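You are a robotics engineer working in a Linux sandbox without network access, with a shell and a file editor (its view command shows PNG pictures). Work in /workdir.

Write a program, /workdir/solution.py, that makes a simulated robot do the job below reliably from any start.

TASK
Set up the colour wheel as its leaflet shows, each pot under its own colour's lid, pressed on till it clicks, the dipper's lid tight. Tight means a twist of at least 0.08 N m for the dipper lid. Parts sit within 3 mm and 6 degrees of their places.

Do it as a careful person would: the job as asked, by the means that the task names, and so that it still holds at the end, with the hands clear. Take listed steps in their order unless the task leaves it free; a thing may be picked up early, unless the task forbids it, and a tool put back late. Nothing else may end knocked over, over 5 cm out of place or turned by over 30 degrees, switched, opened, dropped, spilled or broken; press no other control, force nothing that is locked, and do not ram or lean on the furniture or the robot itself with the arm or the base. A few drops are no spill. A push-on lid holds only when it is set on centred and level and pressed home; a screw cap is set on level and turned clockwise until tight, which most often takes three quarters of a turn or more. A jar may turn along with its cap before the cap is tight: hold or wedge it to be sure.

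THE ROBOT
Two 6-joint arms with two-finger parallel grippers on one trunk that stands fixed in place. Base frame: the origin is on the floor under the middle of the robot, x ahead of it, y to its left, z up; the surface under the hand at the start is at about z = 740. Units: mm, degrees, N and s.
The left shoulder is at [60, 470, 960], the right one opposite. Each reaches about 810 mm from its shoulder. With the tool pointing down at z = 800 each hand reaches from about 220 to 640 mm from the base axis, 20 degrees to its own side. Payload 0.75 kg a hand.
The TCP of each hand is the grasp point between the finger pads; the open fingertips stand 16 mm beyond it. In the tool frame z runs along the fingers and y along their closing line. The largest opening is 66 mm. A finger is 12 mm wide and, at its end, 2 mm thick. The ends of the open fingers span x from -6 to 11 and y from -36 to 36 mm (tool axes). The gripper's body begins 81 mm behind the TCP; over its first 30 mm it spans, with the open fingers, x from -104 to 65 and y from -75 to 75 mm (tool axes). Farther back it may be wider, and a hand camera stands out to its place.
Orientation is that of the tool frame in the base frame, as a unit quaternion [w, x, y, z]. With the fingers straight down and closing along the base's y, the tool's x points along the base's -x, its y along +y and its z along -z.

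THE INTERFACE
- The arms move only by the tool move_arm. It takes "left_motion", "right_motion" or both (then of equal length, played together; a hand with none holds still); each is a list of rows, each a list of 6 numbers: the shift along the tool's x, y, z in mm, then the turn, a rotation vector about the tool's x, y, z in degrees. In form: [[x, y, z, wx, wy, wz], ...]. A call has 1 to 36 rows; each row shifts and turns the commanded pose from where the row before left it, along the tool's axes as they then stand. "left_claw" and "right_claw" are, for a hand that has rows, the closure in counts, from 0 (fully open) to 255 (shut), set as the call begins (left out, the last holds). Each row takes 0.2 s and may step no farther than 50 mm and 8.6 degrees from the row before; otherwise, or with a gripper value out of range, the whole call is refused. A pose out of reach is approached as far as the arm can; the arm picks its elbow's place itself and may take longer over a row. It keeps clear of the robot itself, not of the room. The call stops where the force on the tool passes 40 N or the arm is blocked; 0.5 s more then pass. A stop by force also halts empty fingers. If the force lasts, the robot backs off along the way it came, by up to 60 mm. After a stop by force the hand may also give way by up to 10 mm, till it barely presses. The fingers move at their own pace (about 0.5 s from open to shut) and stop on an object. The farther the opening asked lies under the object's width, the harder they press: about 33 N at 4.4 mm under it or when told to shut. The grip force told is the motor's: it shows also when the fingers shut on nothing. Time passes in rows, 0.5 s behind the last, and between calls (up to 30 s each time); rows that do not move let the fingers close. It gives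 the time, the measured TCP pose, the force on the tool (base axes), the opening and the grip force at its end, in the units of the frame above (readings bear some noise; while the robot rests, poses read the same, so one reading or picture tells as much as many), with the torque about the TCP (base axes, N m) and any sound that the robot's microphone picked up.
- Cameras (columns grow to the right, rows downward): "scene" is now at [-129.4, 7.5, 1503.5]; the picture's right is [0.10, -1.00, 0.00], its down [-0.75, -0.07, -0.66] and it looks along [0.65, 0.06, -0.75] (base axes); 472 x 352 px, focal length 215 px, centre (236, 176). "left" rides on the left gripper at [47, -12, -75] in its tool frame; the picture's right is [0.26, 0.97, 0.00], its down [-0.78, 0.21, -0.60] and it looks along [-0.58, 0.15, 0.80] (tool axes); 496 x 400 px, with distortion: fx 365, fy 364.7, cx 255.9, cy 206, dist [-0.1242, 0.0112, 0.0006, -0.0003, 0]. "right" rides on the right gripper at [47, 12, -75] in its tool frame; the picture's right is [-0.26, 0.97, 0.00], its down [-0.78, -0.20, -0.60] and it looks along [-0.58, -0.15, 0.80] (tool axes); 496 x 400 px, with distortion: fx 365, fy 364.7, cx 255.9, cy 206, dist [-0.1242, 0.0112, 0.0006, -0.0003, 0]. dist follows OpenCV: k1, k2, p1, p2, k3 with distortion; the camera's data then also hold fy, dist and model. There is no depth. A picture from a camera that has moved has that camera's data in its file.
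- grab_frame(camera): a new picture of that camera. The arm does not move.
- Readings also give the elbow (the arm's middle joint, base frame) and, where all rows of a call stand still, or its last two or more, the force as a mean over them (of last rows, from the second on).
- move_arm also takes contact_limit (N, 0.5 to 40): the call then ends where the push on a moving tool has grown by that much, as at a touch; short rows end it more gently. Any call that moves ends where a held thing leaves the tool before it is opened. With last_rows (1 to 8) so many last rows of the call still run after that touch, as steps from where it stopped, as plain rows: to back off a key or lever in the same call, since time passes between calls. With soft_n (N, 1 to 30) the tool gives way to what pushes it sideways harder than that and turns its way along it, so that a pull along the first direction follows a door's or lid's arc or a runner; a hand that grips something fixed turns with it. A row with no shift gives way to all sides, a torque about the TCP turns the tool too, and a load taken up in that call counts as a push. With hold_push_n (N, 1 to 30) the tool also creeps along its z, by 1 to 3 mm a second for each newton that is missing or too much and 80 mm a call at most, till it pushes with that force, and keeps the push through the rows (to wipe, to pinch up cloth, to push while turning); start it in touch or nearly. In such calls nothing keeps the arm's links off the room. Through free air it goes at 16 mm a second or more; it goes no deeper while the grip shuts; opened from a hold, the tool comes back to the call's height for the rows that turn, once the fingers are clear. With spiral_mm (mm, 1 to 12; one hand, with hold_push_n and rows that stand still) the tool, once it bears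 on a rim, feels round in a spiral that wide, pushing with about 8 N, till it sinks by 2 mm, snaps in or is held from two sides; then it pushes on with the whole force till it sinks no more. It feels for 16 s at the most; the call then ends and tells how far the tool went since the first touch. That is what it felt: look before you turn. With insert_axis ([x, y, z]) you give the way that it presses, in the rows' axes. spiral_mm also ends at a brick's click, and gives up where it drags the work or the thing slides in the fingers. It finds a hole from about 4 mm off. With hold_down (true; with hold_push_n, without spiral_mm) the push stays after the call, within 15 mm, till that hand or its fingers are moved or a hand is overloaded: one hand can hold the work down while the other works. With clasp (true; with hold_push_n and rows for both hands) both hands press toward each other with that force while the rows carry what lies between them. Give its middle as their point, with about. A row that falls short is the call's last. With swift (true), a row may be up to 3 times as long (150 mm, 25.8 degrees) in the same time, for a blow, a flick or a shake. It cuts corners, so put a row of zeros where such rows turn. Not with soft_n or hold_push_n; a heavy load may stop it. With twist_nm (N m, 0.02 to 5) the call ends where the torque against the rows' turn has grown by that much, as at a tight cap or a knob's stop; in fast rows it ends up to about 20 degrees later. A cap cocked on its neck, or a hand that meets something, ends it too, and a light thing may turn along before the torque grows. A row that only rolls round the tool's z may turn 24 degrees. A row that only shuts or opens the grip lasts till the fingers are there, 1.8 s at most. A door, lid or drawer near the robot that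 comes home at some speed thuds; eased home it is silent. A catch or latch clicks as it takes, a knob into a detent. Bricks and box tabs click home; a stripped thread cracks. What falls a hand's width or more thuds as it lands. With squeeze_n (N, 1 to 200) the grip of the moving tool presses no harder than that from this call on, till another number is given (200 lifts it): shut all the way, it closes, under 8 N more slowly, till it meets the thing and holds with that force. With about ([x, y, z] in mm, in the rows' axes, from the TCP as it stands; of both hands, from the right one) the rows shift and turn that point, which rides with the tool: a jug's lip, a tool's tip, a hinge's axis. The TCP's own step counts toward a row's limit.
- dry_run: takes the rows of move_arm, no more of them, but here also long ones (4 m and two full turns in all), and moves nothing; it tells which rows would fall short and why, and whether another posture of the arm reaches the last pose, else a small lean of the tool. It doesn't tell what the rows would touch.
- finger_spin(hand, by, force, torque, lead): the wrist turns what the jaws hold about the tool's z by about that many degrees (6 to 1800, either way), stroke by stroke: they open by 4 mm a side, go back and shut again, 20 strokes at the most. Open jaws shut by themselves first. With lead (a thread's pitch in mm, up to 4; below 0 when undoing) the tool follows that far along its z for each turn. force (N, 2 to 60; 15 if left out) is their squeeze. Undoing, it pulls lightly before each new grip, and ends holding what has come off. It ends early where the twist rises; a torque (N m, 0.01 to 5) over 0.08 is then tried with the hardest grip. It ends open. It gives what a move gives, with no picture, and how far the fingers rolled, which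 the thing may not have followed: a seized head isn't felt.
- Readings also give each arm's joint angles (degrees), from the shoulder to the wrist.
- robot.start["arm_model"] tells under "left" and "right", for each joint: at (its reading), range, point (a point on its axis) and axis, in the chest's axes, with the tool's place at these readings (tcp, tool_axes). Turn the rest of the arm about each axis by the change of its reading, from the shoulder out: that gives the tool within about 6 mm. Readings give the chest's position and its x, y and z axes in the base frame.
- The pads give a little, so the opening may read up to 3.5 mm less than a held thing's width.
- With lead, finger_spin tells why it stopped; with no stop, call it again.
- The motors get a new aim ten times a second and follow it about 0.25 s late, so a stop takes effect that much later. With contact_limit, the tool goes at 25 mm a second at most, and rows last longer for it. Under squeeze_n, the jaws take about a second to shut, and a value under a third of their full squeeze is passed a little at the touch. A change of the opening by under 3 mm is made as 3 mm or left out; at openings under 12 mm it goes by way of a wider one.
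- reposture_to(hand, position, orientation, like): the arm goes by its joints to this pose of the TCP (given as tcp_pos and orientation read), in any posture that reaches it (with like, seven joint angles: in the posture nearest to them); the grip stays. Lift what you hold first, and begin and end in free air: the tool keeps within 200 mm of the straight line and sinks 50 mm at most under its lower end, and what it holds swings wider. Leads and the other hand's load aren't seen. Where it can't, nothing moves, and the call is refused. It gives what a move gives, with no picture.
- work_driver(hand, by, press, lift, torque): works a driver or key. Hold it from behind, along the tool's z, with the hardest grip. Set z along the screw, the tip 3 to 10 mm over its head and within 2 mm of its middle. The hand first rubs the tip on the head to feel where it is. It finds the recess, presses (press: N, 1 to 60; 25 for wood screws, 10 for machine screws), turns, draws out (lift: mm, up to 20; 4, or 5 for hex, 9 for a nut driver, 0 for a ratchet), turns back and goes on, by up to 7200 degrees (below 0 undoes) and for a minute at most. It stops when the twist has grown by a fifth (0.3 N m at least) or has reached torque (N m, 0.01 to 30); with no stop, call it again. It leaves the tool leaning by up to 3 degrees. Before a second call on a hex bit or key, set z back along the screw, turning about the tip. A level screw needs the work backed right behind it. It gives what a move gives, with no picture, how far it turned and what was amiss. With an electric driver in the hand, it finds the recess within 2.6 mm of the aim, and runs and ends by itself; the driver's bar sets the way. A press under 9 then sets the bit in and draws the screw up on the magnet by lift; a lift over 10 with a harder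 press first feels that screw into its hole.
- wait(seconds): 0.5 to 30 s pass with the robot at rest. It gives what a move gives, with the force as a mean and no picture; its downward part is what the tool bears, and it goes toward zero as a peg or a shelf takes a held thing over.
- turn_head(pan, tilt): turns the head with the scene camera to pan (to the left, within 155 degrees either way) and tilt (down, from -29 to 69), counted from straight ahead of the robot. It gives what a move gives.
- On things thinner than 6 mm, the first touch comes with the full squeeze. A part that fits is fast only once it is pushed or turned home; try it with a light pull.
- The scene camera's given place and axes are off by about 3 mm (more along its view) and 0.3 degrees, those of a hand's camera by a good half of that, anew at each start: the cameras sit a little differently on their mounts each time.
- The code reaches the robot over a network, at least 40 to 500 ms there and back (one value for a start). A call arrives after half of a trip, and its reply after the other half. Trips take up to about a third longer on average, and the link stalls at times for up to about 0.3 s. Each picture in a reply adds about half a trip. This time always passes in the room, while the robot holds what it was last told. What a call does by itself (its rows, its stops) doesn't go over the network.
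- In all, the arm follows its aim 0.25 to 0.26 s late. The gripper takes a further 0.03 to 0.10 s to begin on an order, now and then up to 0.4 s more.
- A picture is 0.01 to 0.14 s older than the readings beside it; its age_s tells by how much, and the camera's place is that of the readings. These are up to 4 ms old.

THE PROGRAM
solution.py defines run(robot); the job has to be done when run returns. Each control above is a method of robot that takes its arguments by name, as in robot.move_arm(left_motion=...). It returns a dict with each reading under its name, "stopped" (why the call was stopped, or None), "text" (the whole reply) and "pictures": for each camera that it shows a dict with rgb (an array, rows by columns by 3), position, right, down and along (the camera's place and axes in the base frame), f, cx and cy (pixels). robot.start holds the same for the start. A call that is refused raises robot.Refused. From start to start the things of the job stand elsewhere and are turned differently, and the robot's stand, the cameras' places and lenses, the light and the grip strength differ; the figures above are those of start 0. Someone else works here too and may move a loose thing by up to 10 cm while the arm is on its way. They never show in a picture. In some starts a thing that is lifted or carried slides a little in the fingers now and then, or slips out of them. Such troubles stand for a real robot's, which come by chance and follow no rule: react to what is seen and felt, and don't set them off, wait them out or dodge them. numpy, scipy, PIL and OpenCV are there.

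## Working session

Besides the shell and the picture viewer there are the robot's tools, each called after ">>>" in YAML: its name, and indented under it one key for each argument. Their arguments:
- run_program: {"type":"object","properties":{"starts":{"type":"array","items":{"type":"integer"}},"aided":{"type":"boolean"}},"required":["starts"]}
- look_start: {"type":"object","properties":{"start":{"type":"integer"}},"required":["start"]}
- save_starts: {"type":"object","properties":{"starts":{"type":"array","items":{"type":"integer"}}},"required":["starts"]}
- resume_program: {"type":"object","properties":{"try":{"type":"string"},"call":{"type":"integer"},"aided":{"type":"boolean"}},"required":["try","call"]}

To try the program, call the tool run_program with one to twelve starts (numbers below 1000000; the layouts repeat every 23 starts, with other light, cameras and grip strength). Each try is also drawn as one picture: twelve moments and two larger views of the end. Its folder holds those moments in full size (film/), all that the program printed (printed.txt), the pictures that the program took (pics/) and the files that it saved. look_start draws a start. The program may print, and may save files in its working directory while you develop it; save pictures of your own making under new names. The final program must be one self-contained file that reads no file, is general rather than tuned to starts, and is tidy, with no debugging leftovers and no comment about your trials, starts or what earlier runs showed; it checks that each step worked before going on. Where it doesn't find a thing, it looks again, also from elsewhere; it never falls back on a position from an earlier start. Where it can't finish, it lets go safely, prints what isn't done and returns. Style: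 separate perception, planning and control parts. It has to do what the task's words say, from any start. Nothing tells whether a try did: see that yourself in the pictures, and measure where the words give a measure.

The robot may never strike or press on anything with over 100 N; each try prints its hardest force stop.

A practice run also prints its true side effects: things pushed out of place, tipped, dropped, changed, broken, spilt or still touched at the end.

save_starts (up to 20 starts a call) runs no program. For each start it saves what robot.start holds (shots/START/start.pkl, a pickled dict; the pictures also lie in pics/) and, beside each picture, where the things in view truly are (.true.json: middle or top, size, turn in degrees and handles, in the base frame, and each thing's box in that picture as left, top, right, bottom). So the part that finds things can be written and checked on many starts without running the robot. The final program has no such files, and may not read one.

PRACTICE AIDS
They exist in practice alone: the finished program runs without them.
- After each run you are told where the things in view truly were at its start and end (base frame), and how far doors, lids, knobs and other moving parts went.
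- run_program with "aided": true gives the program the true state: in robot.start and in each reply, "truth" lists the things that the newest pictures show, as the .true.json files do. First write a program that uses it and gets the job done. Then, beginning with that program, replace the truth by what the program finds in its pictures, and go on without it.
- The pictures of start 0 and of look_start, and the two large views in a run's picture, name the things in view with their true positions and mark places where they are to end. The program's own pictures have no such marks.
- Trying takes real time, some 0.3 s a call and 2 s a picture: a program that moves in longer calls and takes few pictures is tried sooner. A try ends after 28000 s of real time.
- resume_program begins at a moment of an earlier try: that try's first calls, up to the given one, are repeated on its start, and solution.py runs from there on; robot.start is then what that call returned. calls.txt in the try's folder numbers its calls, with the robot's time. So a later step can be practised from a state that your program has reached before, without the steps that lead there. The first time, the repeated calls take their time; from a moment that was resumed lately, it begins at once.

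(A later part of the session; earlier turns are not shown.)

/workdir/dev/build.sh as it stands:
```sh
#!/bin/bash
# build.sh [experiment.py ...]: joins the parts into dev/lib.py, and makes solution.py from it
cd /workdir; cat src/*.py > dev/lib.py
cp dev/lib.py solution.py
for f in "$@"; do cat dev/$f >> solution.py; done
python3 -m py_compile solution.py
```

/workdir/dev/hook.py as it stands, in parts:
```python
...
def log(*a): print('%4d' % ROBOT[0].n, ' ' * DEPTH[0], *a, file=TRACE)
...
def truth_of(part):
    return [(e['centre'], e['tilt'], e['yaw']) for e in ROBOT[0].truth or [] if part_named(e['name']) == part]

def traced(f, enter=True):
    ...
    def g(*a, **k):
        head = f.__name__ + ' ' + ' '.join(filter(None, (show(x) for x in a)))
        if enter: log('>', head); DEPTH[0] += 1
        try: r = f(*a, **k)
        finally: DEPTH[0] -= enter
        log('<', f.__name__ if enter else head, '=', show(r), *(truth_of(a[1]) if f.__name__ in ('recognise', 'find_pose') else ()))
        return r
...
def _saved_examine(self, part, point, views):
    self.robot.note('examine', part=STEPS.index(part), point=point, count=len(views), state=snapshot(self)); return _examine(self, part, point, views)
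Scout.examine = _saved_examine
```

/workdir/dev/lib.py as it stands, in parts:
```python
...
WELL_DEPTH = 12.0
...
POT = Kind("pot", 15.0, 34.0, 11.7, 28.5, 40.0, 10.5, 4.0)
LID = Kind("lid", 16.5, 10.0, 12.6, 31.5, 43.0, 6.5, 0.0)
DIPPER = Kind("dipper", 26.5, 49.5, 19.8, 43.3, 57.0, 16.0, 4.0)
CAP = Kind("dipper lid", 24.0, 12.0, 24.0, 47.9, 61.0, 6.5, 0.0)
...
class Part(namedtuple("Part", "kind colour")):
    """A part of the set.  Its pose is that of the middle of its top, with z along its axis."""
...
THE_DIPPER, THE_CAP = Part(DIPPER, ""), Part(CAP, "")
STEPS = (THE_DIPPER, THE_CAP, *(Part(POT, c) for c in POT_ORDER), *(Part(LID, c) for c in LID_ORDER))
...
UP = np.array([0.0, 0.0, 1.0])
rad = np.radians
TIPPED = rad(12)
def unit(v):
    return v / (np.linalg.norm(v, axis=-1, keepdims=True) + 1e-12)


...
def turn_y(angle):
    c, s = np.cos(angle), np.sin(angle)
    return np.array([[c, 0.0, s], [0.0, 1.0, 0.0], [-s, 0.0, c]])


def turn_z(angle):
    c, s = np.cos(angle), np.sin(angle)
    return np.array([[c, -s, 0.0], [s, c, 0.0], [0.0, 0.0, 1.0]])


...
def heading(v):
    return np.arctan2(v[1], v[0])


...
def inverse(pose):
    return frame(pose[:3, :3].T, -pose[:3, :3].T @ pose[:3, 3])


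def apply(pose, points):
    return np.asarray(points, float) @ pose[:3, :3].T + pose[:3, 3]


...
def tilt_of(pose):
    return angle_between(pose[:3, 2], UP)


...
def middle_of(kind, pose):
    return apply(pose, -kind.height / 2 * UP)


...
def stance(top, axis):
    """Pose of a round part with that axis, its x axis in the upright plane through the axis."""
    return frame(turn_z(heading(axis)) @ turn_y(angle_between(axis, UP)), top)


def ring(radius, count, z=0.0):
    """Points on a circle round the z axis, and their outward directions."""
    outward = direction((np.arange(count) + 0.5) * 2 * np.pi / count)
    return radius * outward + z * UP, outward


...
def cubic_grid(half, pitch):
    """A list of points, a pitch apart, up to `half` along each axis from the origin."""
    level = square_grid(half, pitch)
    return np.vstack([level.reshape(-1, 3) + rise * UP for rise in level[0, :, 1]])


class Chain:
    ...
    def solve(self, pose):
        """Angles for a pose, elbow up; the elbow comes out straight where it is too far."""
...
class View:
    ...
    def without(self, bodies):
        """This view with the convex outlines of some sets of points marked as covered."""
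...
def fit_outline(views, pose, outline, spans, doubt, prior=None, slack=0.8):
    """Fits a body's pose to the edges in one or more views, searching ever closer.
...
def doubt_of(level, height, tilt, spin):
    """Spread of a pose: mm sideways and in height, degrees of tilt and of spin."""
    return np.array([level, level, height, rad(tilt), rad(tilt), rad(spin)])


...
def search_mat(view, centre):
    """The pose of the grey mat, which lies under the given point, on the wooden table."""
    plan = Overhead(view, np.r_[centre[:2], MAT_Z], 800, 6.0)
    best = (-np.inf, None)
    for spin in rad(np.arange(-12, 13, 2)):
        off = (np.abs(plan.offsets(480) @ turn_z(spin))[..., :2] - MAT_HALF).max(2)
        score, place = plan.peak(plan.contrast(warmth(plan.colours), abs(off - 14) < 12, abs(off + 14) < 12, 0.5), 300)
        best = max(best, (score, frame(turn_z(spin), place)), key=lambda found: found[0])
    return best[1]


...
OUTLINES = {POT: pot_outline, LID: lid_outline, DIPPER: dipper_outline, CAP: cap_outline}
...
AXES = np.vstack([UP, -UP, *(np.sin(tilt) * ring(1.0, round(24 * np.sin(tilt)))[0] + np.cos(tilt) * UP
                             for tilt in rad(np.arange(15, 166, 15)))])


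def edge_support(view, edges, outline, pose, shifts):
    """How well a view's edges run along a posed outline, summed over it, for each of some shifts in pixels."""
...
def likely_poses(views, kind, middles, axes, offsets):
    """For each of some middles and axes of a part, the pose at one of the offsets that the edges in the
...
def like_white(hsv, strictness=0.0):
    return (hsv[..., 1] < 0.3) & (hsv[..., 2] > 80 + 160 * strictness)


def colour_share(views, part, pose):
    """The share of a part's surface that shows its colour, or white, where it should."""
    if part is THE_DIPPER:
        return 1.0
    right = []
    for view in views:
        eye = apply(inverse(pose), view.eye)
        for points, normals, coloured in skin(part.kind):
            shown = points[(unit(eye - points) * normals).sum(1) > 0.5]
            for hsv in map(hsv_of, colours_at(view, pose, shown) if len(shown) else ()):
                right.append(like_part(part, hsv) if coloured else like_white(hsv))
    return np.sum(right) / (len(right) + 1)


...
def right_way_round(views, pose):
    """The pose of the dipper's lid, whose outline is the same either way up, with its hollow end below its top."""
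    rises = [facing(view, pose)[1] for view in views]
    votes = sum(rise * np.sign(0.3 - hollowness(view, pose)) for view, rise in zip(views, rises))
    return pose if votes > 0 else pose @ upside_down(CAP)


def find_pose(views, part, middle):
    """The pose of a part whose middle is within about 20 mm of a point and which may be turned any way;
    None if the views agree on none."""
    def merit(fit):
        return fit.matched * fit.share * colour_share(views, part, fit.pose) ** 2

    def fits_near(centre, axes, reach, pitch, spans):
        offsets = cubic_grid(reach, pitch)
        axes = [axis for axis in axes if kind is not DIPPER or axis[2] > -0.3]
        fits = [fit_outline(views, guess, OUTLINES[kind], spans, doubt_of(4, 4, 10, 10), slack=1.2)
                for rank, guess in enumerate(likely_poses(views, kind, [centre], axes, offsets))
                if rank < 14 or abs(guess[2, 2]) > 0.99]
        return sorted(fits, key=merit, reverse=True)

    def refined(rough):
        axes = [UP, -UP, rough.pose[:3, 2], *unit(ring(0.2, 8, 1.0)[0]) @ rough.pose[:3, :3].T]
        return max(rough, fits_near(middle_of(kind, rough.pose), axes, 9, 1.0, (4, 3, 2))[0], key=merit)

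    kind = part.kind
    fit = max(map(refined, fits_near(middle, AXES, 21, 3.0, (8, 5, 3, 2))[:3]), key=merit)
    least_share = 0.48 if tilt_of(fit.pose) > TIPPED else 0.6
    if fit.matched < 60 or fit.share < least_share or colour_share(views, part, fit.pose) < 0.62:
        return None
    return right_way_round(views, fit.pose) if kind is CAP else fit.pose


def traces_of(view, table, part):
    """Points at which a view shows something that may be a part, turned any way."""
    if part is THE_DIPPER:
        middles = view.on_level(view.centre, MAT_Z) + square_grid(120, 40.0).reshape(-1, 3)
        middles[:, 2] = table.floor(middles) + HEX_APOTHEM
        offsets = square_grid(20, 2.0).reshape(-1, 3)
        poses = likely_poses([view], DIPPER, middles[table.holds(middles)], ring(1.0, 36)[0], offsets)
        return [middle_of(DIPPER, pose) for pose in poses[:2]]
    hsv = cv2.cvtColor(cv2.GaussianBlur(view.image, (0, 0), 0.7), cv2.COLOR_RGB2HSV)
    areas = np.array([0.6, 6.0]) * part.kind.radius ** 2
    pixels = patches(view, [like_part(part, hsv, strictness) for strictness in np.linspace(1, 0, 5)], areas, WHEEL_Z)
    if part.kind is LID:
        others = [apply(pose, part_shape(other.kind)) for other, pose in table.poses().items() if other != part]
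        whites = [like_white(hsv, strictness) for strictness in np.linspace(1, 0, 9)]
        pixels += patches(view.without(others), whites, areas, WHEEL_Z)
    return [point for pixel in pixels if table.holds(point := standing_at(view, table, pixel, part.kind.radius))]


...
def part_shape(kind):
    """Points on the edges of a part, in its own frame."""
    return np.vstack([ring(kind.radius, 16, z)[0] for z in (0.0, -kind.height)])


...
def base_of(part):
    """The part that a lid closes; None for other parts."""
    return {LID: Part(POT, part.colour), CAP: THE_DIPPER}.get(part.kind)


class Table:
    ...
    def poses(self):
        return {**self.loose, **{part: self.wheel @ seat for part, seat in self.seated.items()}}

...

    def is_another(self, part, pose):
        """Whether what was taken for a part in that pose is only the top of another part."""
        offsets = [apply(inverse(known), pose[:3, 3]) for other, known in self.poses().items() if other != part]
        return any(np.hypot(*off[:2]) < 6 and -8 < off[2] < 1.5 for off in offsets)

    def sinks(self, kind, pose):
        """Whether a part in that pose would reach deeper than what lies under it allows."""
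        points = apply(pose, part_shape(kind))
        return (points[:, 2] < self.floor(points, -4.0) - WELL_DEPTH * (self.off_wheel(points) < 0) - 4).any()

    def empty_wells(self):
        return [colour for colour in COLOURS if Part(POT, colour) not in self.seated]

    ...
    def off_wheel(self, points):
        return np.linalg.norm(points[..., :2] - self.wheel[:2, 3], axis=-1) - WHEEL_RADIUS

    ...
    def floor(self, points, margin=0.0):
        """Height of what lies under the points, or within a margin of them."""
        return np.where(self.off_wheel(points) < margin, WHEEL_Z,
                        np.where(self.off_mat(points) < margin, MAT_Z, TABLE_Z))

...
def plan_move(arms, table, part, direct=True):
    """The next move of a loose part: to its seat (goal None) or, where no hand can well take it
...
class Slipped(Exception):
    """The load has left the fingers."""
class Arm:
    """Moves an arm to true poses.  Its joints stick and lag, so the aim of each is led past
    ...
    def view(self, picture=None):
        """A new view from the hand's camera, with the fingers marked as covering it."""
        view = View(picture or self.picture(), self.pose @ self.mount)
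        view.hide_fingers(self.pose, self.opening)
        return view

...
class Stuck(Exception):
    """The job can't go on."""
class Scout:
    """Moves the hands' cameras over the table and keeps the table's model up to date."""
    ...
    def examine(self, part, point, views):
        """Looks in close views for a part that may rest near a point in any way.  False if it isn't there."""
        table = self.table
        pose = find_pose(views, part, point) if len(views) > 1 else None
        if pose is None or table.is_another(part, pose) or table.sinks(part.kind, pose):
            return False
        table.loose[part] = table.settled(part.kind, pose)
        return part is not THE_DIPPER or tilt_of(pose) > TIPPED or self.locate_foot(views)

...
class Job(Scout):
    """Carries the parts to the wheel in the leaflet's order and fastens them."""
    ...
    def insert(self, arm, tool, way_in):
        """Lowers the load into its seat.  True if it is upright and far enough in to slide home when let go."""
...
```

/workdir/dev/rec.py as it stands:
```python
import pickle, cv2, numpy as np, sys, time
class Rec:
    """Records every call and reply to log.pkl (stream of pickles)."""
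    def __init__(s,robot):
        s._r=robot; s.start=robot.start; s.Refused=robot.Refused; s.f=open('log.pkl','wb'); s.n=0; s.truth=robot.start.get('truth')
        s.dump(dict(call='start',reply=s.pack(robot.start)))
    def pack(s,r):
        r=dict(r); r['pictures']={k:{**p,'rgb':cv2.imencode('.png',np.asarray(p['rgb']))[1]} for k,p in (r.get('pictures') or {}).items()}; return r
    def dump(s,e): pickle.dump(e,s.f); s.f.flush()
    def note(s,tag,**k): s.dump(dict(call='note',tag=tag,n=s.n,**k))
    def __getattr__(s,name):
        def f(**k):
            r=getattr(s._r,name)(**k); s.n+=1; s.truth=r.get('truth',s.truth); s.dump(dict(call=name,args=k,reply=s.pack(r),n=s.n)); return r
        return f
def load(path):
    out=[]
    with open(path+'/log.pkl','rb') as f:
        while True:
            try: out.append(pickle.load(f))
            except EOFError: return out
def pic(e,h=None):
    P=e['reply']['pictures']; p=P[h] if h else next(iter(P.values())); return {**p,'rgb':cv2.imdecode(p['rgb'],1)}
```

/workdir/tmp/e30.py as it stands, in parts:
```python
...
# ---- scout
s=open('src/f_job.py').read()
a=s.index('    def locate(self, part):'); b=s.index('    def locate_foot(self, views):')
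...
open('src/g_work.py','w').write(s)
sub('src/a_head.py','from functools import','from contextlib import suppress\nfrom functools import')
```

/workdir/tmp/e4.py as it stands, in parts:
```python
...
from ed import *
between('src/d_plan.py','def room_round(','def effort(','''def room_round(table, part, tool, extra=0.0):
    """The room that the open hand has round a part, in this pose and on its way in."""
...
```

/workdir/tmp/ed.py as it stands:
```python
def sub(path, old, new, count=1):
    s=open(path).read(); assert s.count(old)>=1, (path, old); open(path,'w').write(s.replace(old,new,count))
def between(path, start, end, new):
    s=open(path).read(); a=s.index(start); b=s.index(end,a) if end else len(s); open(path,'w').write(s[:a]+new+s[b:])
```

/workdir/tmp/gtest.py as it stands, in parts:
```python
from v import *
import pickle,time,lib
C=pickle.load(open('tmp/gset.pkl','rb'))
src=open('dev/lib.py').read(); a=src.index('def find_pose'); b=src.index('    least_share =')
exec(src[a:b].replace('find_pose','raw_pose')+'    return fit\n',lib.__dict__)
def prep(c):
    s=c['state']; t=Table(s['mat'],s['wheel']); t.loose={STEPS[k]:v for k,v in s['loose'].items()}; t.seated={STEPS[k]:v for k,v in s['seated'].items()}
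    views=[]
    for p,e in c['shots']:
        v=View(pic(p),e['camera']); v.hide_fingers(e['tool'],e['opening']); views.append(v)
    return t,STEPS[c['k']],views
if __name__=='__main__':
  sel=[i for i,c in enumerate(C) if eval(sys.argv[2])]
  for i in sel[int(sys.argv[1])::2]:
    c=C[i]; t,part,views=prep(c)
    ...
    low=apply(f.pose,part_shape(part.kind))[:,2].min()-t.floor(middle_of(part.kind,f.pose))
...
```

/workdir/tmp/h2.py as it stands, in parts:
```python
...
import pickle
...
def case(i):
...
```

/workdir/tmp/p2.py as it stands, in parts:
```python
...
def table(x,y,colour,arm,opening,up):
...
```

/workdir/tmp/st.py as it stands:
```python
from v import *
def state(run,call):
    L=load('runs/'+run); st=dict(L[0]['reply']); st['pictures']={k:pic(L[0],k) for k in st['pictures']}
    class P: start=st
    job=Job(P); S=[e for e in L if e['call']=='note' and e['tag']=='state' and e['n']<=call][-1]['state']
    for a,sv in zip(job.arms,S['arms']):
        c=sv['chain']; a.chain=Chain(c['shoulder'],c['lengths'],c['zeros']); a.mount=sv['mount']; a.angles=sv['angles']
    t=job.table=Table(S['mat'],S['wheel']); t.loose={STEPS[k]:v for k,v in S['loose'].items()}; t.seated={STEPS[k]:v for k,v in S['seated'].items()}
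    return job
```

```bash
cd /workdir && cat tmp/gset.py tmp/gt3.py; for r in 036_start50 036_start52 036_start54 036_start55 036_start59 036_start66; do grep -hE "note (DROP|STUCK)" runs/$r/trace.txt | cut -c1-150 | grep -B1 STUCK; done; cat dev/resume.py
```

```text
from v import *
import re,glob,pickle
cases=[]
for f in sorted(sum([glob.glob('runs/%s*/trace.txt'%a) for a in sys.argv[1:]],[])):
    run=f[5:-10]; txt=open(f).read()
    L=load('runs/'+run); S=[e for e in L if e['call']=='note' and e['tag']=='state']; seen=[]
    R=[(p,e) for p,e in zip(L,L[1:]) if e['call']=='note' and e['tag']=='look_round' and p['call']=='grab_frame']; last=0
    for l in txt.split('\n'):
        m=re.match(r'\s*(\d+)\s+< find_pose (.*?) \[(.*?)\] = (?:None|\[(.*?)\]<([\d.]+))',l)
        if not m: continue
        n=int(m[1]); k=[i for i,p in enumerate(STEPS) if str(p)==m[2]][0]; part=STEPS[k]
        P=[(p,e) for p,e in R if max(last,n-14)<e['n']<=n][-4:]; last=n
        at=np.array(m[3].split(),float)
        T=[t for p,e in P for t in p['reply'].get('truth') or [] if part_named(t['name'])==part]
        c,tilt=(np.array(T[0]['centre'],float),T[0]['tilt']) if T else (None,-1)
        near=c is not None and np.linalg.norm(c-at)<30
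        if any(k==k2 and np.linalg.norm(at-c2)<8 for k2,c2 in seen): continue
        seen.append((k,at))
        cases.append(dict(run=run,n=n,k=k,at=at,c=c,near=near,tilt=tilt,found=m[4] is not None,shots=[({**p,'reply':{'pictures':p['reply']['pictures']}},e) for p,e in P],state=[e for e in S if e['n']<=n][-1]['state']))
    del L,R
pickle.dump(cases,open('tmp/gset.pkl','wb')); print(len(cases),sum(c['near'] for c in cases),sum(c['near'] and not c['found'] for c in cases),sum(c['found'] and not c['near'] for c in cases))
from gtest import *
from functools import lru_cache
@lru_cache(maxsize=8)
def soft(view):
    f=edge_field(view.image,view.open); return cv2.GaussianBlur(np.dstack([f.real,f.imag]).astype(np.float32),(0,0),1.5)
def support(views,kind,pose):
    o=[OUTLINES[kind](v,pose) for v in views]
    return sum(edge_support(v,soft(v),x,pose,np.zeros((1,2)))[0] for v,x in zip(views,o))/(sum(len(x.points) for x in o)+20)
lib.support=support
exec(src[a:b].replace('find_pose','raw2').replace('return fit.matched * fit.share *','return fit.matched * fit.share * max(0,support(views, part.kind, fit.pose)) *').replace('(9, 1.0, (4, 3, 2)))','(9, 1.0, (4, 3, 2)), (5, 1.0, (4, 3, 2)))')+'    return fit\n',lib.__dict__)
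sel=[i for i,c in enumerate(C) if c['near'] and c['tilt']>5 or (STEPS[c['k']] is THE_CAP and c['found'])]
sel=[8,14,18,30,153,166,220,265,286,299,308,340,341,389,393,429,430]+[i for i,c in enumerate(C) if c['near'] and not c['found']]
for i in sel[int(sys.argv[1])::2]:
    c=C[i]; t,part,views=prep(c); out=[]
    for fn in (lib.raw_pose,lib.raw2):
        f=fn(views,part,c['at']); e=np.linalg.norm(middle_of(part.kind,f.pose)-c['c']) if c['c'] is not None else -1
        out.append((e,np.degrees(tilt_of(f.pose)),f.matched,f.share,colour_share(views,part,f.pose),support(views,part.kind,f.pose),f.pose))
    d=step_between(out[0][-1],out[1][-1]); same=np.linalg.norm(middle_of(part.kind,out[0][-1])-middle_of(part.kind,out[1][-1]))<1.5 and angle_between(out[0][-1][:3,2],out[1][-1][:3,2])<rad(4)
    print(i,'same' if same else 'DIFF',c['run'][-2:],c['n'],part,'T%d'%c['tilt'],*['| e%.0f t%.0f m%d s%.2f c%.2f u%.2f'%o[:-1] for o in out[:2-same]],flush=True)
 261     note DROP dipper lid [ 517.3 -136.1  859.3]
 406  note STUCK the dipper lid would not go into its place
1041     note DROP blue lid [465.7 -36.9 847.2] ([733.0, 137.0, 758.0], 94, 50.0)
1143  note STUCK no hand can take the blue lid to its place ([741.0, 145.0, 757.0], 90, 171.0)
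1189     note DROP pink lid [ 467.8 -137.5  847.3] ([498.0, -128.0, 774.0], 180, -106.0)
1403  note STUCK the pink lid would not go into its place ([451.0, -146.0, 833.0], 174, -165.0)
 688     note DROP purple pot [ 381.6 -107.7  810.2] ([227.0, -196.0, 755.0], 90, 24.0)
 903  note STUCK the purple pot could not be found ([30.0, -533.0, 15.0], 90, -171.0)

import sys
sys.path.insert(0, '/workdir/dev')
from rec import load, pic
def rebuild(robot, run, call):
    """The job as it was at a call of an earlier try (table as at the last snapshot before it)."""
    L = [e for e in load('/workdir/runs/' + run) if e.get('n', 0) <= call]
    st = dict(L[0]['reply']); st['pictures'] = {k: pic(L[0], k) for k in st['pictures']}
    class Proxy:
        start = st
        def __getattr__(s, name): return getattr(robot, name)
    job = Job(Proxy())
    S = [e for e in L if e['call'] == 'note' and e['tag'] == 'state'][-1]['state']
    for a, saved in zip(job.arms, S['arms']):
        for e in L:
            if e['call'] == 'move_arm' and a.hand + '_motion' in e['args']:
                for r in e['args'][a.hand + '_motion']: a.command = a.command @ frame(turn(rad(r[3:])), r[:3])
                a._take(e['reply'])
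                if e['reply']['stopped']: a.command = a.read_chain.pose(a.angles)
        c = saved['chain']; a.chain = Chain(c['shoulder'], c['lengths'], c['zeros'])
        a.mount, a.bias, a.play, a.heard = saved['mount'], saved['bias'], saved['play'], ''
    job.table = Table(S['mat'], S['wheel'])
    job.table.loose = {STEPS[k]: v for k, v in S['loose'].items()}
    job.table.seated = {STEPS[k]: v for k, v in S['seated'].items()}
    job.done = [STEPS[k] for k in S['done']]
    job.out = {a for a in job.arms if np.linalg.norm(a.pose[:3, 3] - parking(a)[:3, 3]) > 40}
    return job
```

```bash
cd /workdir && cat tmp/gtest.py; python3 - <<'E'
import sys; sys.path.insert(0,'tmp')
from v import *
import pickle
C=pickle.load(open('tmp/gset.pkl','rb'))
print(len(C), sum(c['near'] for c in C))
from collections import Counter
print(Counter((STEPS[c['k']].kind.name,bool(c['near']), 'wheel' if np.linalg.norm(c['at'][:2]-c['state']['wheel'][:2,3])<125 else 'off') for c in C))
print(set(c['run'][:3] for c in C))
E
```

```text
from v import *
import pickle,time,lib
C=pickle.load(open('tmp/gset.pkl','rb'))
src=open('dev/lib.py').read(); a=src.index('def find_pose'); b=src.index('    least_share =')
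exec(src[a:b].replace('find_pose','raw_pose')+'    return fit\n',lib.__dict__)
def prep(c):
    s=c['state']; t=Table(s['mat'],s['wheel']); t.loose={STEPS[k]:v for k,v in s['loose'].items()}; t.seated={STEPS[k]:v for k,v in s['seated'].items()}
    views=[]
    for p,e in c['shots']:
        v=View(pic(p),e['camera']); v.hide_fingers(e['tool'],e['opening']); views.append(v)
    return t,STEPS[c['k']],views
if __name__=='__main__':
  sel=[i for i,c in enumerate(C) if eval(sys.argv[2])]
  for i in sel[int(sys.argv[1])::2]:
    c=C[i]; t,part,views=prep(c)
    f=lib.raw_pose(views,part,c['at']); e=np.linalg.norm(middle_of(part.kind,f.pose)-c['c']) if c['c'] is not None else -1
    low=apply(f.pose,part_shape(part.kind))[:,2].min()-t.floor(middle_of(part.kind,f.pose))
    print(i,c['run'][-2:],c['n'],part,'T%d'%c['tilt'] if c['near'] else 'neg','e%.0f t%.0f m%d s%.2f c%.2f low%.0f'%(e,np.degrees(tilt_of(f.pose)),f.matched,f.share,colour_share(views,part,f.pose),low),'other'*t.is_another(part,f.pose))
449 156
Counter({('lid', False, 'off'): 102, ('pot', True, 'off'): 62, ('lid', False, 'wheel'): 53, ('pot', False, 'off'): 43, ('pot', False, 'wheel'): 35, ('lid', True, 'off'): 33, ('dipper', False, 'wheel'): 22, ('dipper', True, 'wheel'): 20, ('dipper', False, 'off'): 18, ('pot', True, 'wheel'): 18, ('dipper lid', False, 'wheel'): 14, ('lid', True, 'wheel'): 12, ('dipper', True, 'off'): 11, ('dipper lid', False, 'off'): 6})
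{'035', '036'}
```

```bash
cd /workdir && cp -r src src_bak_042b && python3 - <<'E'
import sys; sys.path.insert(0,'tmp')
from ed import *
between('src/d_plan.py','    def is_another(','    def empty_wells(','''    def vacant(self, part, points):
        """At which points the middle of a part could be: not under the ground, nor well inside another part."""
        free = points[..., 2] > self.floor(points, -4.0)
        for other, pose in self.poses().items():
            x, y, z = np.moveaxis(apply(inverse(pose), points), -1, 0)
            depth = np.minimum(other.kind.width / 2 - np.hypot(x, y), np.minimum(-z, other.kind.height + z))
            free &= (depth < 2.5) | (other == part)
        return free

    def allows(self, part, pose):
        """Whether a part could be in that pose, given the other parts and what lies under it."""
        points = apply(pose, part_shape(part.kind))
        lowest = self.floor(points, -4.0) - WELL_DEPTH * (self.off_wheel(points) < 0) - 4
        return bool((points[:, 2] > lowest).all() and self.vacant(part, middle_of(part.kind, pose)))

    def hiding(self, part, middle, eye):
        """Points over each of the other parts that may hide a part from an eye, if its middle is there."""
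        return [apply(pose, part_shape(other.kind)) for other, pose in self.poses().items()
                if other != part and np.linalg.norm(pose[:3, 3] - middle) < 100 and pose[2, 3] > middle[2] + 1.5
                and (eye - middle)[:2] @ (pose[:3, 3] - middle)[:2] > 0]

''')
between('src/c_tumbled.py','def find_pose(','def traces_of(','''def find_pose(views, table, part, middle):
    """The pose of a part whose middle is within about 20 mm of a point and which may be turned any way;
    None if the views agree on none."""
    def tried(guess, spans):
        clear = [view.without(table.hiding(part, middle_of(kind, guess), view.eye)) for view in views]
        fit = fit_outline(clear, guess, OUTLINES[kind], spans, doubt_of(4, 4, 10, 10), slack=1.2)
        colour = colour_share(clear, part, fit.pose) * table.allows(part, fit.pose)
        return Trial(fit.matched * fit.share * colour ** 2, fit, colour)

    def trials_near(centre, axes, reach, pitch, spans):
        offsets = cubic_grid(reach, pitch)
        offsets = offsets[table.vacant(part, centre + offsets) | ~offsets.any(1)]
        axes = [axis for axis in axes if kind is not DIPPER or axis[2] > -0.3]
        return [tried(guess, spans) for rank, guess in enumerate(likely_poses(views, kind, [centre], axes, offsets))
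                if rank < 14 or abs(guess[2, 2]) > 0.99]

    kind, merit = part.kind, attrgetter("merit")
    trials = sorted(trials_near(middle, AXES, 21, 3.0, (8, 5, 3, 2)), key=merit)[-3:]
    for rough in [trial.fit.pose for trial in trials]:
        axes = [UP, -UP, rough[:3, 2], -rough[:3, 2], *unit(ring(0.2, 8, 1.0)[0]) @ rough[:3, :3].T]
        trials += trials_near(middle_of(kind, rough), axes, 9, 1.0, (4, 3, 2))
    _, fit, colour = max(trials, key=merit)
    if fit.matched < 60 or fit.share < (0.48 if tilt_of(fit.pose) > TIPPED else 0.6) or colour < 0.62:
        return None
    return right_way_round(views, fit.pose) if kind is CAP else fit.pose


''')
sub('src/c_tumbled.py','''                             for tilt in rad(np.arange(15, 166, 15)))])
''','''                             for tilt in rad(np.arange(15, 166, 15)))])

Trial = namedtuple("Trial", "merit fit colour")
''')
sub('src/a_head.py','from functools import lru_cache\n','from functools import lru_cache\nfrom operator import attrgetter\n')
sub('src/c_tumbled.py',"(unit(eye - points) * normals).sum(1) > 0.5]","(unit(eye - points) * normals).sum(1) > (0.5 if normals.ndim > 1 else 0.25)]")
sub('src/c_tumbled.py',"else like_white(hsv))","else like_white(hsv, -0.2))")
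sub('src/f_job.py','''        pose = find_pose(views, part, point) if len(views) > 1 else None
        if pose is None or table.is_another(part, pose) or table.sinks(part.kind, pose):
''','''        if len(views) < 2 or (pose := find_pose(views, table, part, point)) is None:
''')
E
sed -i "s/\*(truth_of(a\[1\]) if f.__name__ in ('recognise', 'find_pose') else ())/*(truth_of(a[1 + (f.__name__ == 'find_pose')]) if f.__name__ in ('recognise', 'find_pose') else ())/" dev/hook.py
sed -i "s/count=len(views), state=snapshot(self))/count=len(views), truth=truth_of(part), state=snapshot(self))/" dev/hook.py
dev/build.sh hook.py
cat > tmp/h3.py <<'E'
from h2 import *
import time,lib
src=open('dev/lib.py').read(); a=src.index('def find_pose'); b=src.index('    if fit.matched < 60')
exec(src[a:b].replace('find_pose','raw_pose')+'    return fit,colour\n',lib.__dict__)
if __name__=='__main__':
  sel=eval(sys.argv[2])
  for i in list(sel)[int(sys.argv[1])::2]:
    V,part,point,t=case(i); t0=time.time(); f,c=lib.raw_pose(V,t,part,point)
    ok=f.matched>=60 and f.share>=(0.48 if tilt_of(f.pose)>TIPPED else 0.6) and c>=0.62
    print(i,part,point,'->',middle_of(part.kind,f.pose),'t%.0f@%.0f m%d s%.2f c%.2f'%(np.degrees(tilt_of(f.pose)),np.degrees(heading(f.pose[:3,2])),f.matched,f.share,c),'OK'*int(ok),'%.0fs'%(time.time()-t0),flush=True)
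E
export OMP_NUM_THREADS=1 OPENBLAS_NUM_THREADS=1; (python3 tmp/h3.py 0 "range(0,38)" > tmp/a0.txt & python3 tmp/h3.py 1 "range(0,38)" > tmp/a1.txt; wait); sort -n tmp/a0.txt tmp/a1.txt
```

```text
0 dipper [516.37   8.01 781.38] -> [515.96   8.21 781.6 ] t1@6 m207 s0.77 c1.00 OK 3s
1 green lid [564.65  56.66 774.  ] -> [563.11  58.74 788.51] t18@47 m54 s0.38 c0.73  3s
2 green lid [564.99  56.3  791.25] -> [563.66  61.25 789.35] t28@45 m63 s0.44 c0.63  4s
3 green lid [612.87  31.89 785.5 ] -> [629.67  26.35 764.43] t35@3 m121 s0.82 c0.98 OK 4s
4 dipper [506.1  -94.07 780.63] -> [508.7  -93.4  780.83] t5@-160 m205 s0.76 c1.00 OK 3s
5 dipper [508.59 -96.49 782.37] -> [506.81 -94.05 781.29] t1@-98 m219 s0.81 c1.00 OK 3s
6 dipper [505.05 -94.9  780.77] -> [505.6  -94.66 781.42] t1@-87 m212 s0.79 c1.00 OK 3s
7 dipper lid [518.02 -97.26 775.  ] -> [ 524.17 -101.33  769.96] t12@-8 m8 s0.20 c0.86  2s
8 dipper lid [505.55 -95.35 808.99] -> [508.97 -98.34 806.92] t33@67 m92 s0.44 c0.22  3s
9 dipper lid [603.9   38.59 776.  ] -> [607.03  63.36 773.78] t81@110 m30 s0.15 c0.25  3s
10 dipper lid [557.15  68.16 776.  ] -> [565.52  82.83 783.39] t147@-171 m18 s0.11 c0.24  3s
11 dipper lid [482.38  54.97 776.  ] -> [474.6   74.09 776.61] t56@-97 m57 s0.27 c0.30  3s
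12 dipper lid [ 520.01 -124.39  793.  ] -> [ 531.9  -116.74  794.14] t59@-28 m105 s0.61 c0.97 OK 3s
13 purple pot [360.71  51.47 754.73] -> [370.39  56.05 754.77] t91@-178 m210 s0.92 c0.75 OK 3s
14 purple pot [364.23  54.31 754.59] -> [373.51  62.5  755.3 ] t91@-173 m215 s0.94 c0.83 OK 3s
15 purple pot [368.25  60.39 754.61] -> [374.08  68.65 754.58] t92@-171 m208 s0.91 c0.78 OK 3s
16 green lid [ 497.23 -243.    757.26] -> [ 501.5  -241.75  757.54] t3@170 m142 s0.99 c0.99 OK 3s
17 teal lid [ 310.25 -189.32  745.08] -> [ 289.43 -187.18  744.52] t1@-151 m144 s1.00 c0.99 OK 3s
18 red lid [ 512.4  -158.36  774.  ] -> [ 502.33 -161.3   791.58] t22@-60 m66 s0.46 c0.78  3s
19 red lid [ 503.57 -163.39  791.07] -> [ 503.02 -161.9   788.61] t10@-16 m85 s0.59 c0.82  4s
20 red lid [ 503.37 -161.63  786.36] -> [ 503.11 -161.85  788.5 ] t10@-5 m76 s0.53 c0.77  3s
21 red lid [ 503.57 -163.39  791.07] -> [ 503.14 -162.2   788.75] t10@2 m116 s0.60 c0.81 OK 5s
22 red lid [ 503.63 -161.26  787.08] -> [ 501.65 -160.24  790.99] t10@-110 m35 s0.53 c0.67  3s
23 red lid [ 503.57 -163.39  791.07] -> [ 503.3  -160.8   788.56] t11@-27 m116 s0.60 c0.79 OK 5s
24 red lid [ 517.18 -133.79  785.5 ] -> [ 517.9  -139.15  784.06] t90@51 m158 s0.60 c0.91 OK 4s
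25 red lid [ 517.86 -139.36  785.18] -> [ 502.74 -161.28  788.84] t11@-3 m81 s0.56 c0.80  3s
26 red lid [ 503.57 -163.39  791.07] -> [ 503.26 -162.16  788.29] t10@7 m89 s0.62 c0.83 OK 3s
27 red lid [ 518.37 -138.69  785.14] -> [ 517.54 -138.47  784.58] t88@52 m185 s0.56 c0.95 OK 5s
28 red lid [ 507.2  -160.83  785.5 ] -> [ 503.16 -161.53  788.52] t9@-12 m61 s0.64 c0.73 OK 4s
29 red lid [ 417.77 -124.33  785.5 ] -> [ 395.73 -115.34  762.93] t102@-178 m86 s0.42 c0.96  5s
30 red lid [454.15 -18.38 785.5 ] -> [456.81 -46.52 788.57] t154@73 m167 s0.52 c0.31  4s
31 red lid [ 682.21 -268.57  768.5 ] -> [ 693.78 -250.46  763.83] t134@179 m69 s0.34 c0.96  4s
32 red lid [489.32 106.48 768.5 ] -> [463.92  98.59 769.61] t109@61 m16 s0.06 c0.98  4s
33 dipper [ 509.44 -139.    780.18] -> [ 508.42 -139.56  781.51] t0@10 m224 s0.83 c1.00 OK 3s
34 orange pot [ 556.53 -189.61  775.92] -> [ 556.58 -189.05  775.36] t8@-81 m144 s1.00 c0.99 OK 3s
35 orange pot [ 556.58 -189.05  775.36] -> [ 555.9  -189.15  776.16] t8@-74 m144 s1.00 c0.99 OK 3s
36 blue pot [394.92 223.44 768.94] -> [402.98 242.31 752.85] t57@-92 m33 s0.14 c0.00  3s
37 blue pot [449.79 171.27 768.94] -> [449.61 171.25 769.95] t1@34 m144 s1.00 c0.99 OK 3s
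```

```bash
cd /workdir && python3 - <<'E'
import sys; sys.path.insert(0,'tmp')
from ed import *
between('src/c_tumbled.py','def find_pose(','def traces_of(','''def try_pose(views, table, part, guess, spans):
    """Fits a part near a guess, leaving out what other parts hide of it, and judges the outcome."""
    kind = part.kind
    views = [view.without(table.hiding(part, middle_of(kind, guess), view.eye)) for view in views]
    fit = fit_outline(views, guess, OUTLINES[kind], spans, doubt_of(4, 4, 10, 10), slack=1.2)
    colour = colour_share(views, part, fit.pose) * table.allows(part, fit.pose)
    least_share = 0.7 if part.colour and tilt_of(fit.pose) < rad(45) else 0.48 if tilt_of(fit.pose) > TIPPED else 0.6
    sound = fit.matched >= 60 and fit.share >= least_share and colour >= 0.62
    return Trial(fit.matched * fit.share * colour ** 2 * (1.0 if sound else 0.5), sound, fit.pose, fit, colour)


def find_pose(views, table, part, middle):
    """The pose of a part whose middle is within about 20 mm of a point and which may be turned any way;
    None if the views agree on none."""
    def trials_near(centre, axes, reach, pitch, spans):
        offsets = cubic_grid(reach, pitch)
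        offsets = offsets[table.vacant(part, centre + offsets) | ~offsets.any(1)]
        axes = [axis for axis in axes if part is not THE_DIPPER or axis[2] > -0.3]
        guesses = likely_poses(views, part.kind, [centre], axes, offsets)
        slopes = [round(guess[2, 2], 2) for guess in guesses]
        return [try_pose(views, table, part, guess, spans) for rank, guess in enumerate(guesses)
                if rank < 12 or slopes[:rank].count(slopes[rank]) < 2]

    trials = sorted(trials_near(middle, AXES, 21, 3.0, (8, 5, 3, 2)), key=attrgetter("merit"))[-3:]
    for rough in [trial.pose for trial in trials]:
        axes = [UP, -UP, rough[:3, 2], -rough[:3, 2], *unit(ring(0.2, 8, 1.0)[0]) @ rough[:3, :3].T]
        trials += trials_near(middle_of(part.kind, rough), axes, 9, 1.0, (4, 3, 2))
    best = max(trials, key=attrgetter("merit"))
    if not best.sound:
        return None
    return right_way_round(views, best.pose) if part is THE_CAP else best.pose


''')
sub('src/c_tumbled.py','"merit fit colour"','"merit sound pose fit colour"')
sub('src/d_plan.py','(depth < 2.5)','(depth < 2.0)')
E
dev/build.sh hook.py
cat > tmp/h3.py <<'E'
from v import *
import time,lib
src=open('dev/lib.py').read(); a=src.index('def find_pose'); b=src.index('    if not best.sound')
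exec(src[a:b].replace('find_pose','raw_pose')+'    return best\n',lib.__dict__)
def tell(part,b):
    return '%s t%.0f@%.0f m%d s%.2f c%.2f %s'%(middle_of(part.kind,b.pose).round(1),np.degrees(tilt_of(b.pose)),np.degrees(heading(b.pose[:3,2])),b.fit.matched,b.fit.share,b.colour,'OK'*int(b.sound))
if __name__=='__main__':
  from h2 import case
  sel=eval(sys.argv[2])
  for i in list(sel)[int(sys.argv[1])::2]:
    V,part,point,t=case(i); t0=time.time(); b=lib.raw_pose(V,t,part,point)
    print(i,part,point,'->',tell(part,b),'%.0fs'%(time.time()-t0),flush=True)
E
export OMP_NUM_THREADS=1 OPENBLAS_NUM_THREADS=1; S="[1,2,3,8,12]+list(range(18,33))"; (python3 tmp/h3.py 0 "$S" > tmp/a0.txt & python3 tmp/h3.py 1 "$S" > tmp/a1.txt; wait); sort -n tmp/a0.txt tmp/a1.txt
```

```text
1 green lid [564.65  56.66 774.  ] -> [564.9  56.  793.7] t71@139 m99 s0.30 c0.77  4s
2 green lid [564.99  56.3  791.25] -> [566.8  56.2 794.2] t63@142 m125 s0.38 c0.76  5s
3 green lid [612.87  31.89 785.5 ] -> [629.7  26.4 764.4] t35@3 m121 s0.82 c0.98 OK 5s
8 dipper lid [505.55 -95.35 808.99] -> [509.  -98.3 806.9] t33@67 m92 s0.44 c0.22  3s
12 dipper lid [ 520.01 -124.39  793.  ] -> [ 531.9 -116.7  794.1] t59@-28 m105 s0.61 c0.97 OK 4s
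18 red lid [ 512.4  -158.36  774.  ] -> [ 503.2 -161.9  788.8] t10@-42 m72 s0.50 c0.80  3s
19 red lid [ 503.57 -163.39  791.07] -> [ 506.6 -140.2  784.5] t114@-79 m163 s0.72 c0.98 OK 5s
20 red lid [ 503.37 -161.63  786.36] -> [ 518.3 -138.3  786.7] t88@50 m166 s0.64 c0.97 OK 5s
21 red lid [ 503.57 -163.39  791.07] -> [ 507.7 -159.9  790.2] t57@-164 m199 s0.44 c0.74  6s
22 red lid [ 503.63 -161.26  787.08] -> [ 517.9 -138.9  786.5] t89@51 m179 s0.69 c0.89 OK 5s
23 red lid [ 503.57 -163.39  791.07] -> [ 507.6 -159.7  790.1] t52@175 m196 s0.45 c0.81  6s
24 red lid [ 517.18 -133.79  785.5 ] -> [ 517.9 -139.1  784.1] t90@51 m158 s0.60 c0.91 OK 5s
25 red lid [ 517.86 -139.36  785.18] -> [ 517.6 -138.8  785.4] t89@52 m171 s0.64 c0.92 OK 5s
26 red lid [ 503.57 -163.39  791.07] -> [ 518.4 -139.   784.7] t88@51 m182 s0.71 c0.89 OK 5s
27 red lid [ 518.37 -138.69  785.14] -> [ 517.5 -138.5  784.6] t88@52 m185 s0.56 c0.95 OK 6s
28 red lid [ 507.2  -160.83  785.5 ] -> [ 518.2 -138.8  785. ] t86@51 m216 s0.60 c0.91 OK 6s
29 red lid [ 417.77 -124.33  785.5 ] -> [ 400.7 -136.4  765.6] t63@26 m112 s0.37 c0.96  5s
30 red lid [454.15 -18.38 785.5 ] -> [451.6 -42.5 794.4] t118@-83 m115 s0.38 c0.39  5s
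31 red lid [ 682.21 -268.57  768.5 ] -> [ 693.8 -250.5  763.8] t134@179 m69 s0.34 c0.96  4s
32 red lid [489.32 106.48 768.5 ] -> [463.9  98.6 769.6] t109@61 m16 s0.06 c0.98  5s
```

```bash
cd /workdir && python3 - <<'E'
import sys; sys.path.insert(0,'tmp')
from ed import *
between('src/d_plan.py','    def vacant(','    def hiding(','''    def vacant(self, part, points):
        """Which points lie neither under the ground nor well inside another part that is seated or of the
        same colour."""
        free = points[..., 2] > self.floor(points, -4.0) - WELL_DEPTH * (self.off_wheel(points) < 0) - 2.5
        for other, pose in self.poses().items():
            if other != part and (other in self.seated or other.colour == part.colour):
                x, y, z = np.moveaxis(apply(inverse(pose), points), -1, 0)
                free &= np.min([other.kind.width / 2 - np.hypot(x, y), -z, other.kind.height + z], 0) < 2.0
        return free

    def allows(self, part, pose):
        """Whether a part could be in that pose, given the other parts and what lies under it."""
        core = [ring(part.kind.width / 2 - 1.5, 16, z)[0] for z in (-1.5, 1.5 - part.kind.height)]
        return self.vacant(part, apply(pose, np.vstack([*core, -part.kind.height / 2 * UP]))).all()

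''')
E
dev/build.sh hook.py
cat > tmp/h4.py <<'E'
from h3 import *
from gtest2 import C,prep
sel=[i for i,c in enumerate(C) if eval(sys.argv[2])]
for i in sel[int(sys.argv[1])::2]:
    c=C[i]; t,part,views=prep(c); b=lib.raw_pose(views,t,part,c['at']); e=np.linalg.norm(middle_of(part.kind,b.pose)-c['c']) if c['c'] is not None else -1
    print(i,c['run'][-2:],c['n'],part,'T%d'%c['tilt'] if c['near'] else 'neg','was'+str(int(c['found'])),'e%.0f'%e,tell(part,b),flush=True)
E
sed -e '/^src=/d' -e '/^exec/d' tmp/gtest.py > tmp/gtest2.py
export OMP_NUM_THREADS=1 OPENBLAS_NUM_THREADS=1; S="[1,2,3,8,12]+list(range(18,33))"; (python3 tmp/h3.py 0 "$S" > tmp/a0.txt & python3 tmp/h3.py 1 "$S" > tmp/a1.txt; wait); sort -n tmp/a0.txt tmp/a1.txt
nohup sh -c 'python3 tmp/h4.py 0 True > tmp/b0.txt 2>&1 & python3 tmp/h4.py 1 True > tmp/b1.txt 2>&1; wait' >/dev/null 2>&1 &
```

```text
1 green lid [564.65  56.66 774.  ] -> [561.5  60.2 787.3] t136@-100 m108 s0.37 c0.00  5s
2 green lid [564.99  56.3  791.25] -> [565.2  55.7 790.8] t118@-50 m92 s0.28 c0.00  5s
3 green lid [612.87  31.89 785.5 ] -> [629.7  26.4 764.4] t35@3 m121 s0.82 c0.98 OK 5s
8 dipper lid [505.55 -95.35 808.99] -> [ 496.2 -103.4  823.2] t5@-33 m39 s0.22 c0.29  3s
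12 dipper lid [ 520.01 -124.39  793.  ] -> [ 531.9 -116.7  794.1] t59@-28 m105 s0.61 c0.97 OK 4s
18 red lid [ 512.4  -158.36  774.  ] -> [ 502.5 -162.7  790.3] t8@-23 m70 s0.49 c0.80  4s
19 red lid [ 503.57 -163.39  791.07] -> [ 506.6 -140.2  784.5] t114@-79 m163 s0.72 c0.98 OK 5s
20 red lid [ 503.37 -161.63  786.36] -> [ 518.3 -138.3  786.7] t88@50 m166 s0.64 c0.97 OK 5s
21 red lid [ 503.57 -163.39  791.07] -> [ 503.1 -162.2  788.7] t10@2 m116 s0.60 c0.81  6s
22 red lid [ 503.63 -161.26  787.08] -> [ 517.9 -138.9  786.5] t89@51 m179 s0.69 c0.89 OK 5s
23 red lid [ 503.57 -163.39  791.07] -> [ 498.6 -160.8  806.3] t90@174 m165 s0.40 c0.66  6s
24 red lid [ 517.18 -133.79  785.5 ] -> [ 517.9 -139.1  784.1] t90@51 m158 s0.60 c0.91 OK 5s
25 red lid [ 517.86 -139.36  785.18] -> [ 517.6 -138.8  785.4] t89@52 m171 s0.64 c0.92 OK 5s
26 red lid [ 503.57 -163.39  791.07] -> [ 518.5 -139.   784.7] t88@51 m188 s0.73 c0.90 OK 5s
27 red lid [ 518.37 -138.69  785.14] -> [ 517.5 -138.5  784.6] t88@52 m185 s0.56 c0.95 OK 7s
28 red lid [ 507.2  -160.83  785.5 ] -> [ 518.1 -138.8  785. ] t87@51 m217 s0.60 c0.92 OK 7s
29 red lid [ 417.77 -124.33  785.5 ] -> [ 398.7 -127.4  764.6] t68@16 m105 s0.42 c0.95  5s
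30 red lid [454.15 -18.38 785.5 ] -> [448.2 -19.3 768.8] t115@-52 m83 s0.31 c0.13  6s
31 red lid [ 682.21 -268.57  768.5 ] -> [ 693.8 -250.5  763.8] t134@179 m69 s0.34 c0.96  5s
32 red lid [489.32 106.48 768.5 ] -> [488.7  82.3 776.1] t89@-120 m17 s0.06 c0.98  5s
```

```bash
cd /workdir && cat > tmp/h5.py <<'E'
from st import *
import time
for run,n,part,mid,tilt,hd in (('042_start166',509,Part(LID,'green'),[629.7,26.4,764.4],35,3),('042_start169',1003,Part(LID,'red'),[506.6,-140.2,784.5],114,-79),('042_start169',1065,Part(LID,'red'),[517.9,-138.9,785.5],90,51)):
    job=state(run,n); t=job.table
    ax=turn_z(rad(hd))@turn_y(rad(tilt))@UP
    t.loose[part]=stance(np.array(mid)+5*ax,ax); t0=time.time()
    m=plan_move(job.arms,t,part)
    print(run,t.wheel[:3,3],m.cost,m.arm and m.arm.hand,m.arm and (t.loose[part]@m.grasp),m.goal,time.time()-t0)
E
OMP_NUM_THREADS=1 python3 tmp/h5.py
```

```text
042_start166 [516.45   8.31 768.82] inf None None None 0.18837714195251465
042_start169 [505.37 -95.28 768.69] 11.516871399508233 right [[   0.19   -0.98   -0.03  506.96]
 [  -0.97   -0.19    0.15 -142.03]
 [  -0.16    0.     -0.99  801.3 ]
 [   0.      0.      0.      1.  ]] [[  -0.     -0.87   -0.5   343.52]
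 [   0.     -0.5     0.87 -131.32]
 [  -1.      0.      0.    756.5 ]
 [   0.      0.      0.      1.  ]] 1.3801069259643555
042_start169 [505.37 -95.28 768.69] 37.70631755437581 right [[  -0.7    -0.67    0.23  515.45]
 [  -0.26    0.55    0.8  -150.73]
 [  -0.66    0.5    -0.56  795.1 ]
 [   0.      0.      0.      1.  ]] [[  -0.     -0.87   -0.5   343.52]
 [   0.     -0.5     0.87 -131.32]
 [  -1.      0.      0.    756.5 ]
 [   0.      0.      0.      1.  ]] 1.1402735710144043
```

```bash
cd /workdir && cat > dev/x_drop2.py <<'E'

import random
DROP = [None]
_send = Arm.send
JOB = [None]
def _dropping_send(self, commands, rest=0, opening=None, **options):
    if self.load and DROP[0] is not None:
        for k, command in enumerate(commands):
            at = self.chain.pose(self.read_chain.solve(command)) @ self.held
            if JOB[0].table.off_wheel(at[:3, 3]) > 15: continue
            DROP[0] -= 1
            if DROP[0] >= 0: continue
            DROP[0] = None
            load, self.load = self.load, None
            if k: _send(self, commands[:k])
            at = self.pose[:3, 3]
            _send(self, commands[k:k + 2], opening=load.kind.opening)
            log('note DROP', str(load), at, *truth_of(load))
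            self.load = load
            raise Slipped()
    return _send(self, commands, rest, opening, **options)
Arm.send = _dropping_send
_install = Job.install
_look_round = Scout.look_round
LIMIT = [1e9]
def _limited_look_round(self, *a):
    if self.robot.n > LIMIT[0]: raise Stuck('too long')
    return _look_round(self, *a)
Scout.look_round = _limited_look_round
def _trying_install(self, part):
    JOB[0] = self; LIMIT[0] = self.robot.n + 260
    DROP[0] = random.randrange(0, 10) if random.random() < {LID: 1.0, POT: 0.0, CAP: 0.0, DIPPER: 0.0}[part.kind] else None
    if base_of(part) and base_of(part) not in self.done: return
    try: _install(self, part)
    except Stuck as e:
        print('stuck', part, e); log('note STUCK', e, *truth_of(part))
        if part is THE_DIPPER: raise
Job.install = _trying_install
E
sleep 560; cat tmp/b0.txt tmp/b1.txt | wc -l
```

```text
266
```

```bash
cd /workdir && sleep 500; cat tmp/b0.txt tmp/b1.txt | wc -l; pgrep -f h4.py | wc -l
```

```text
449
0
```

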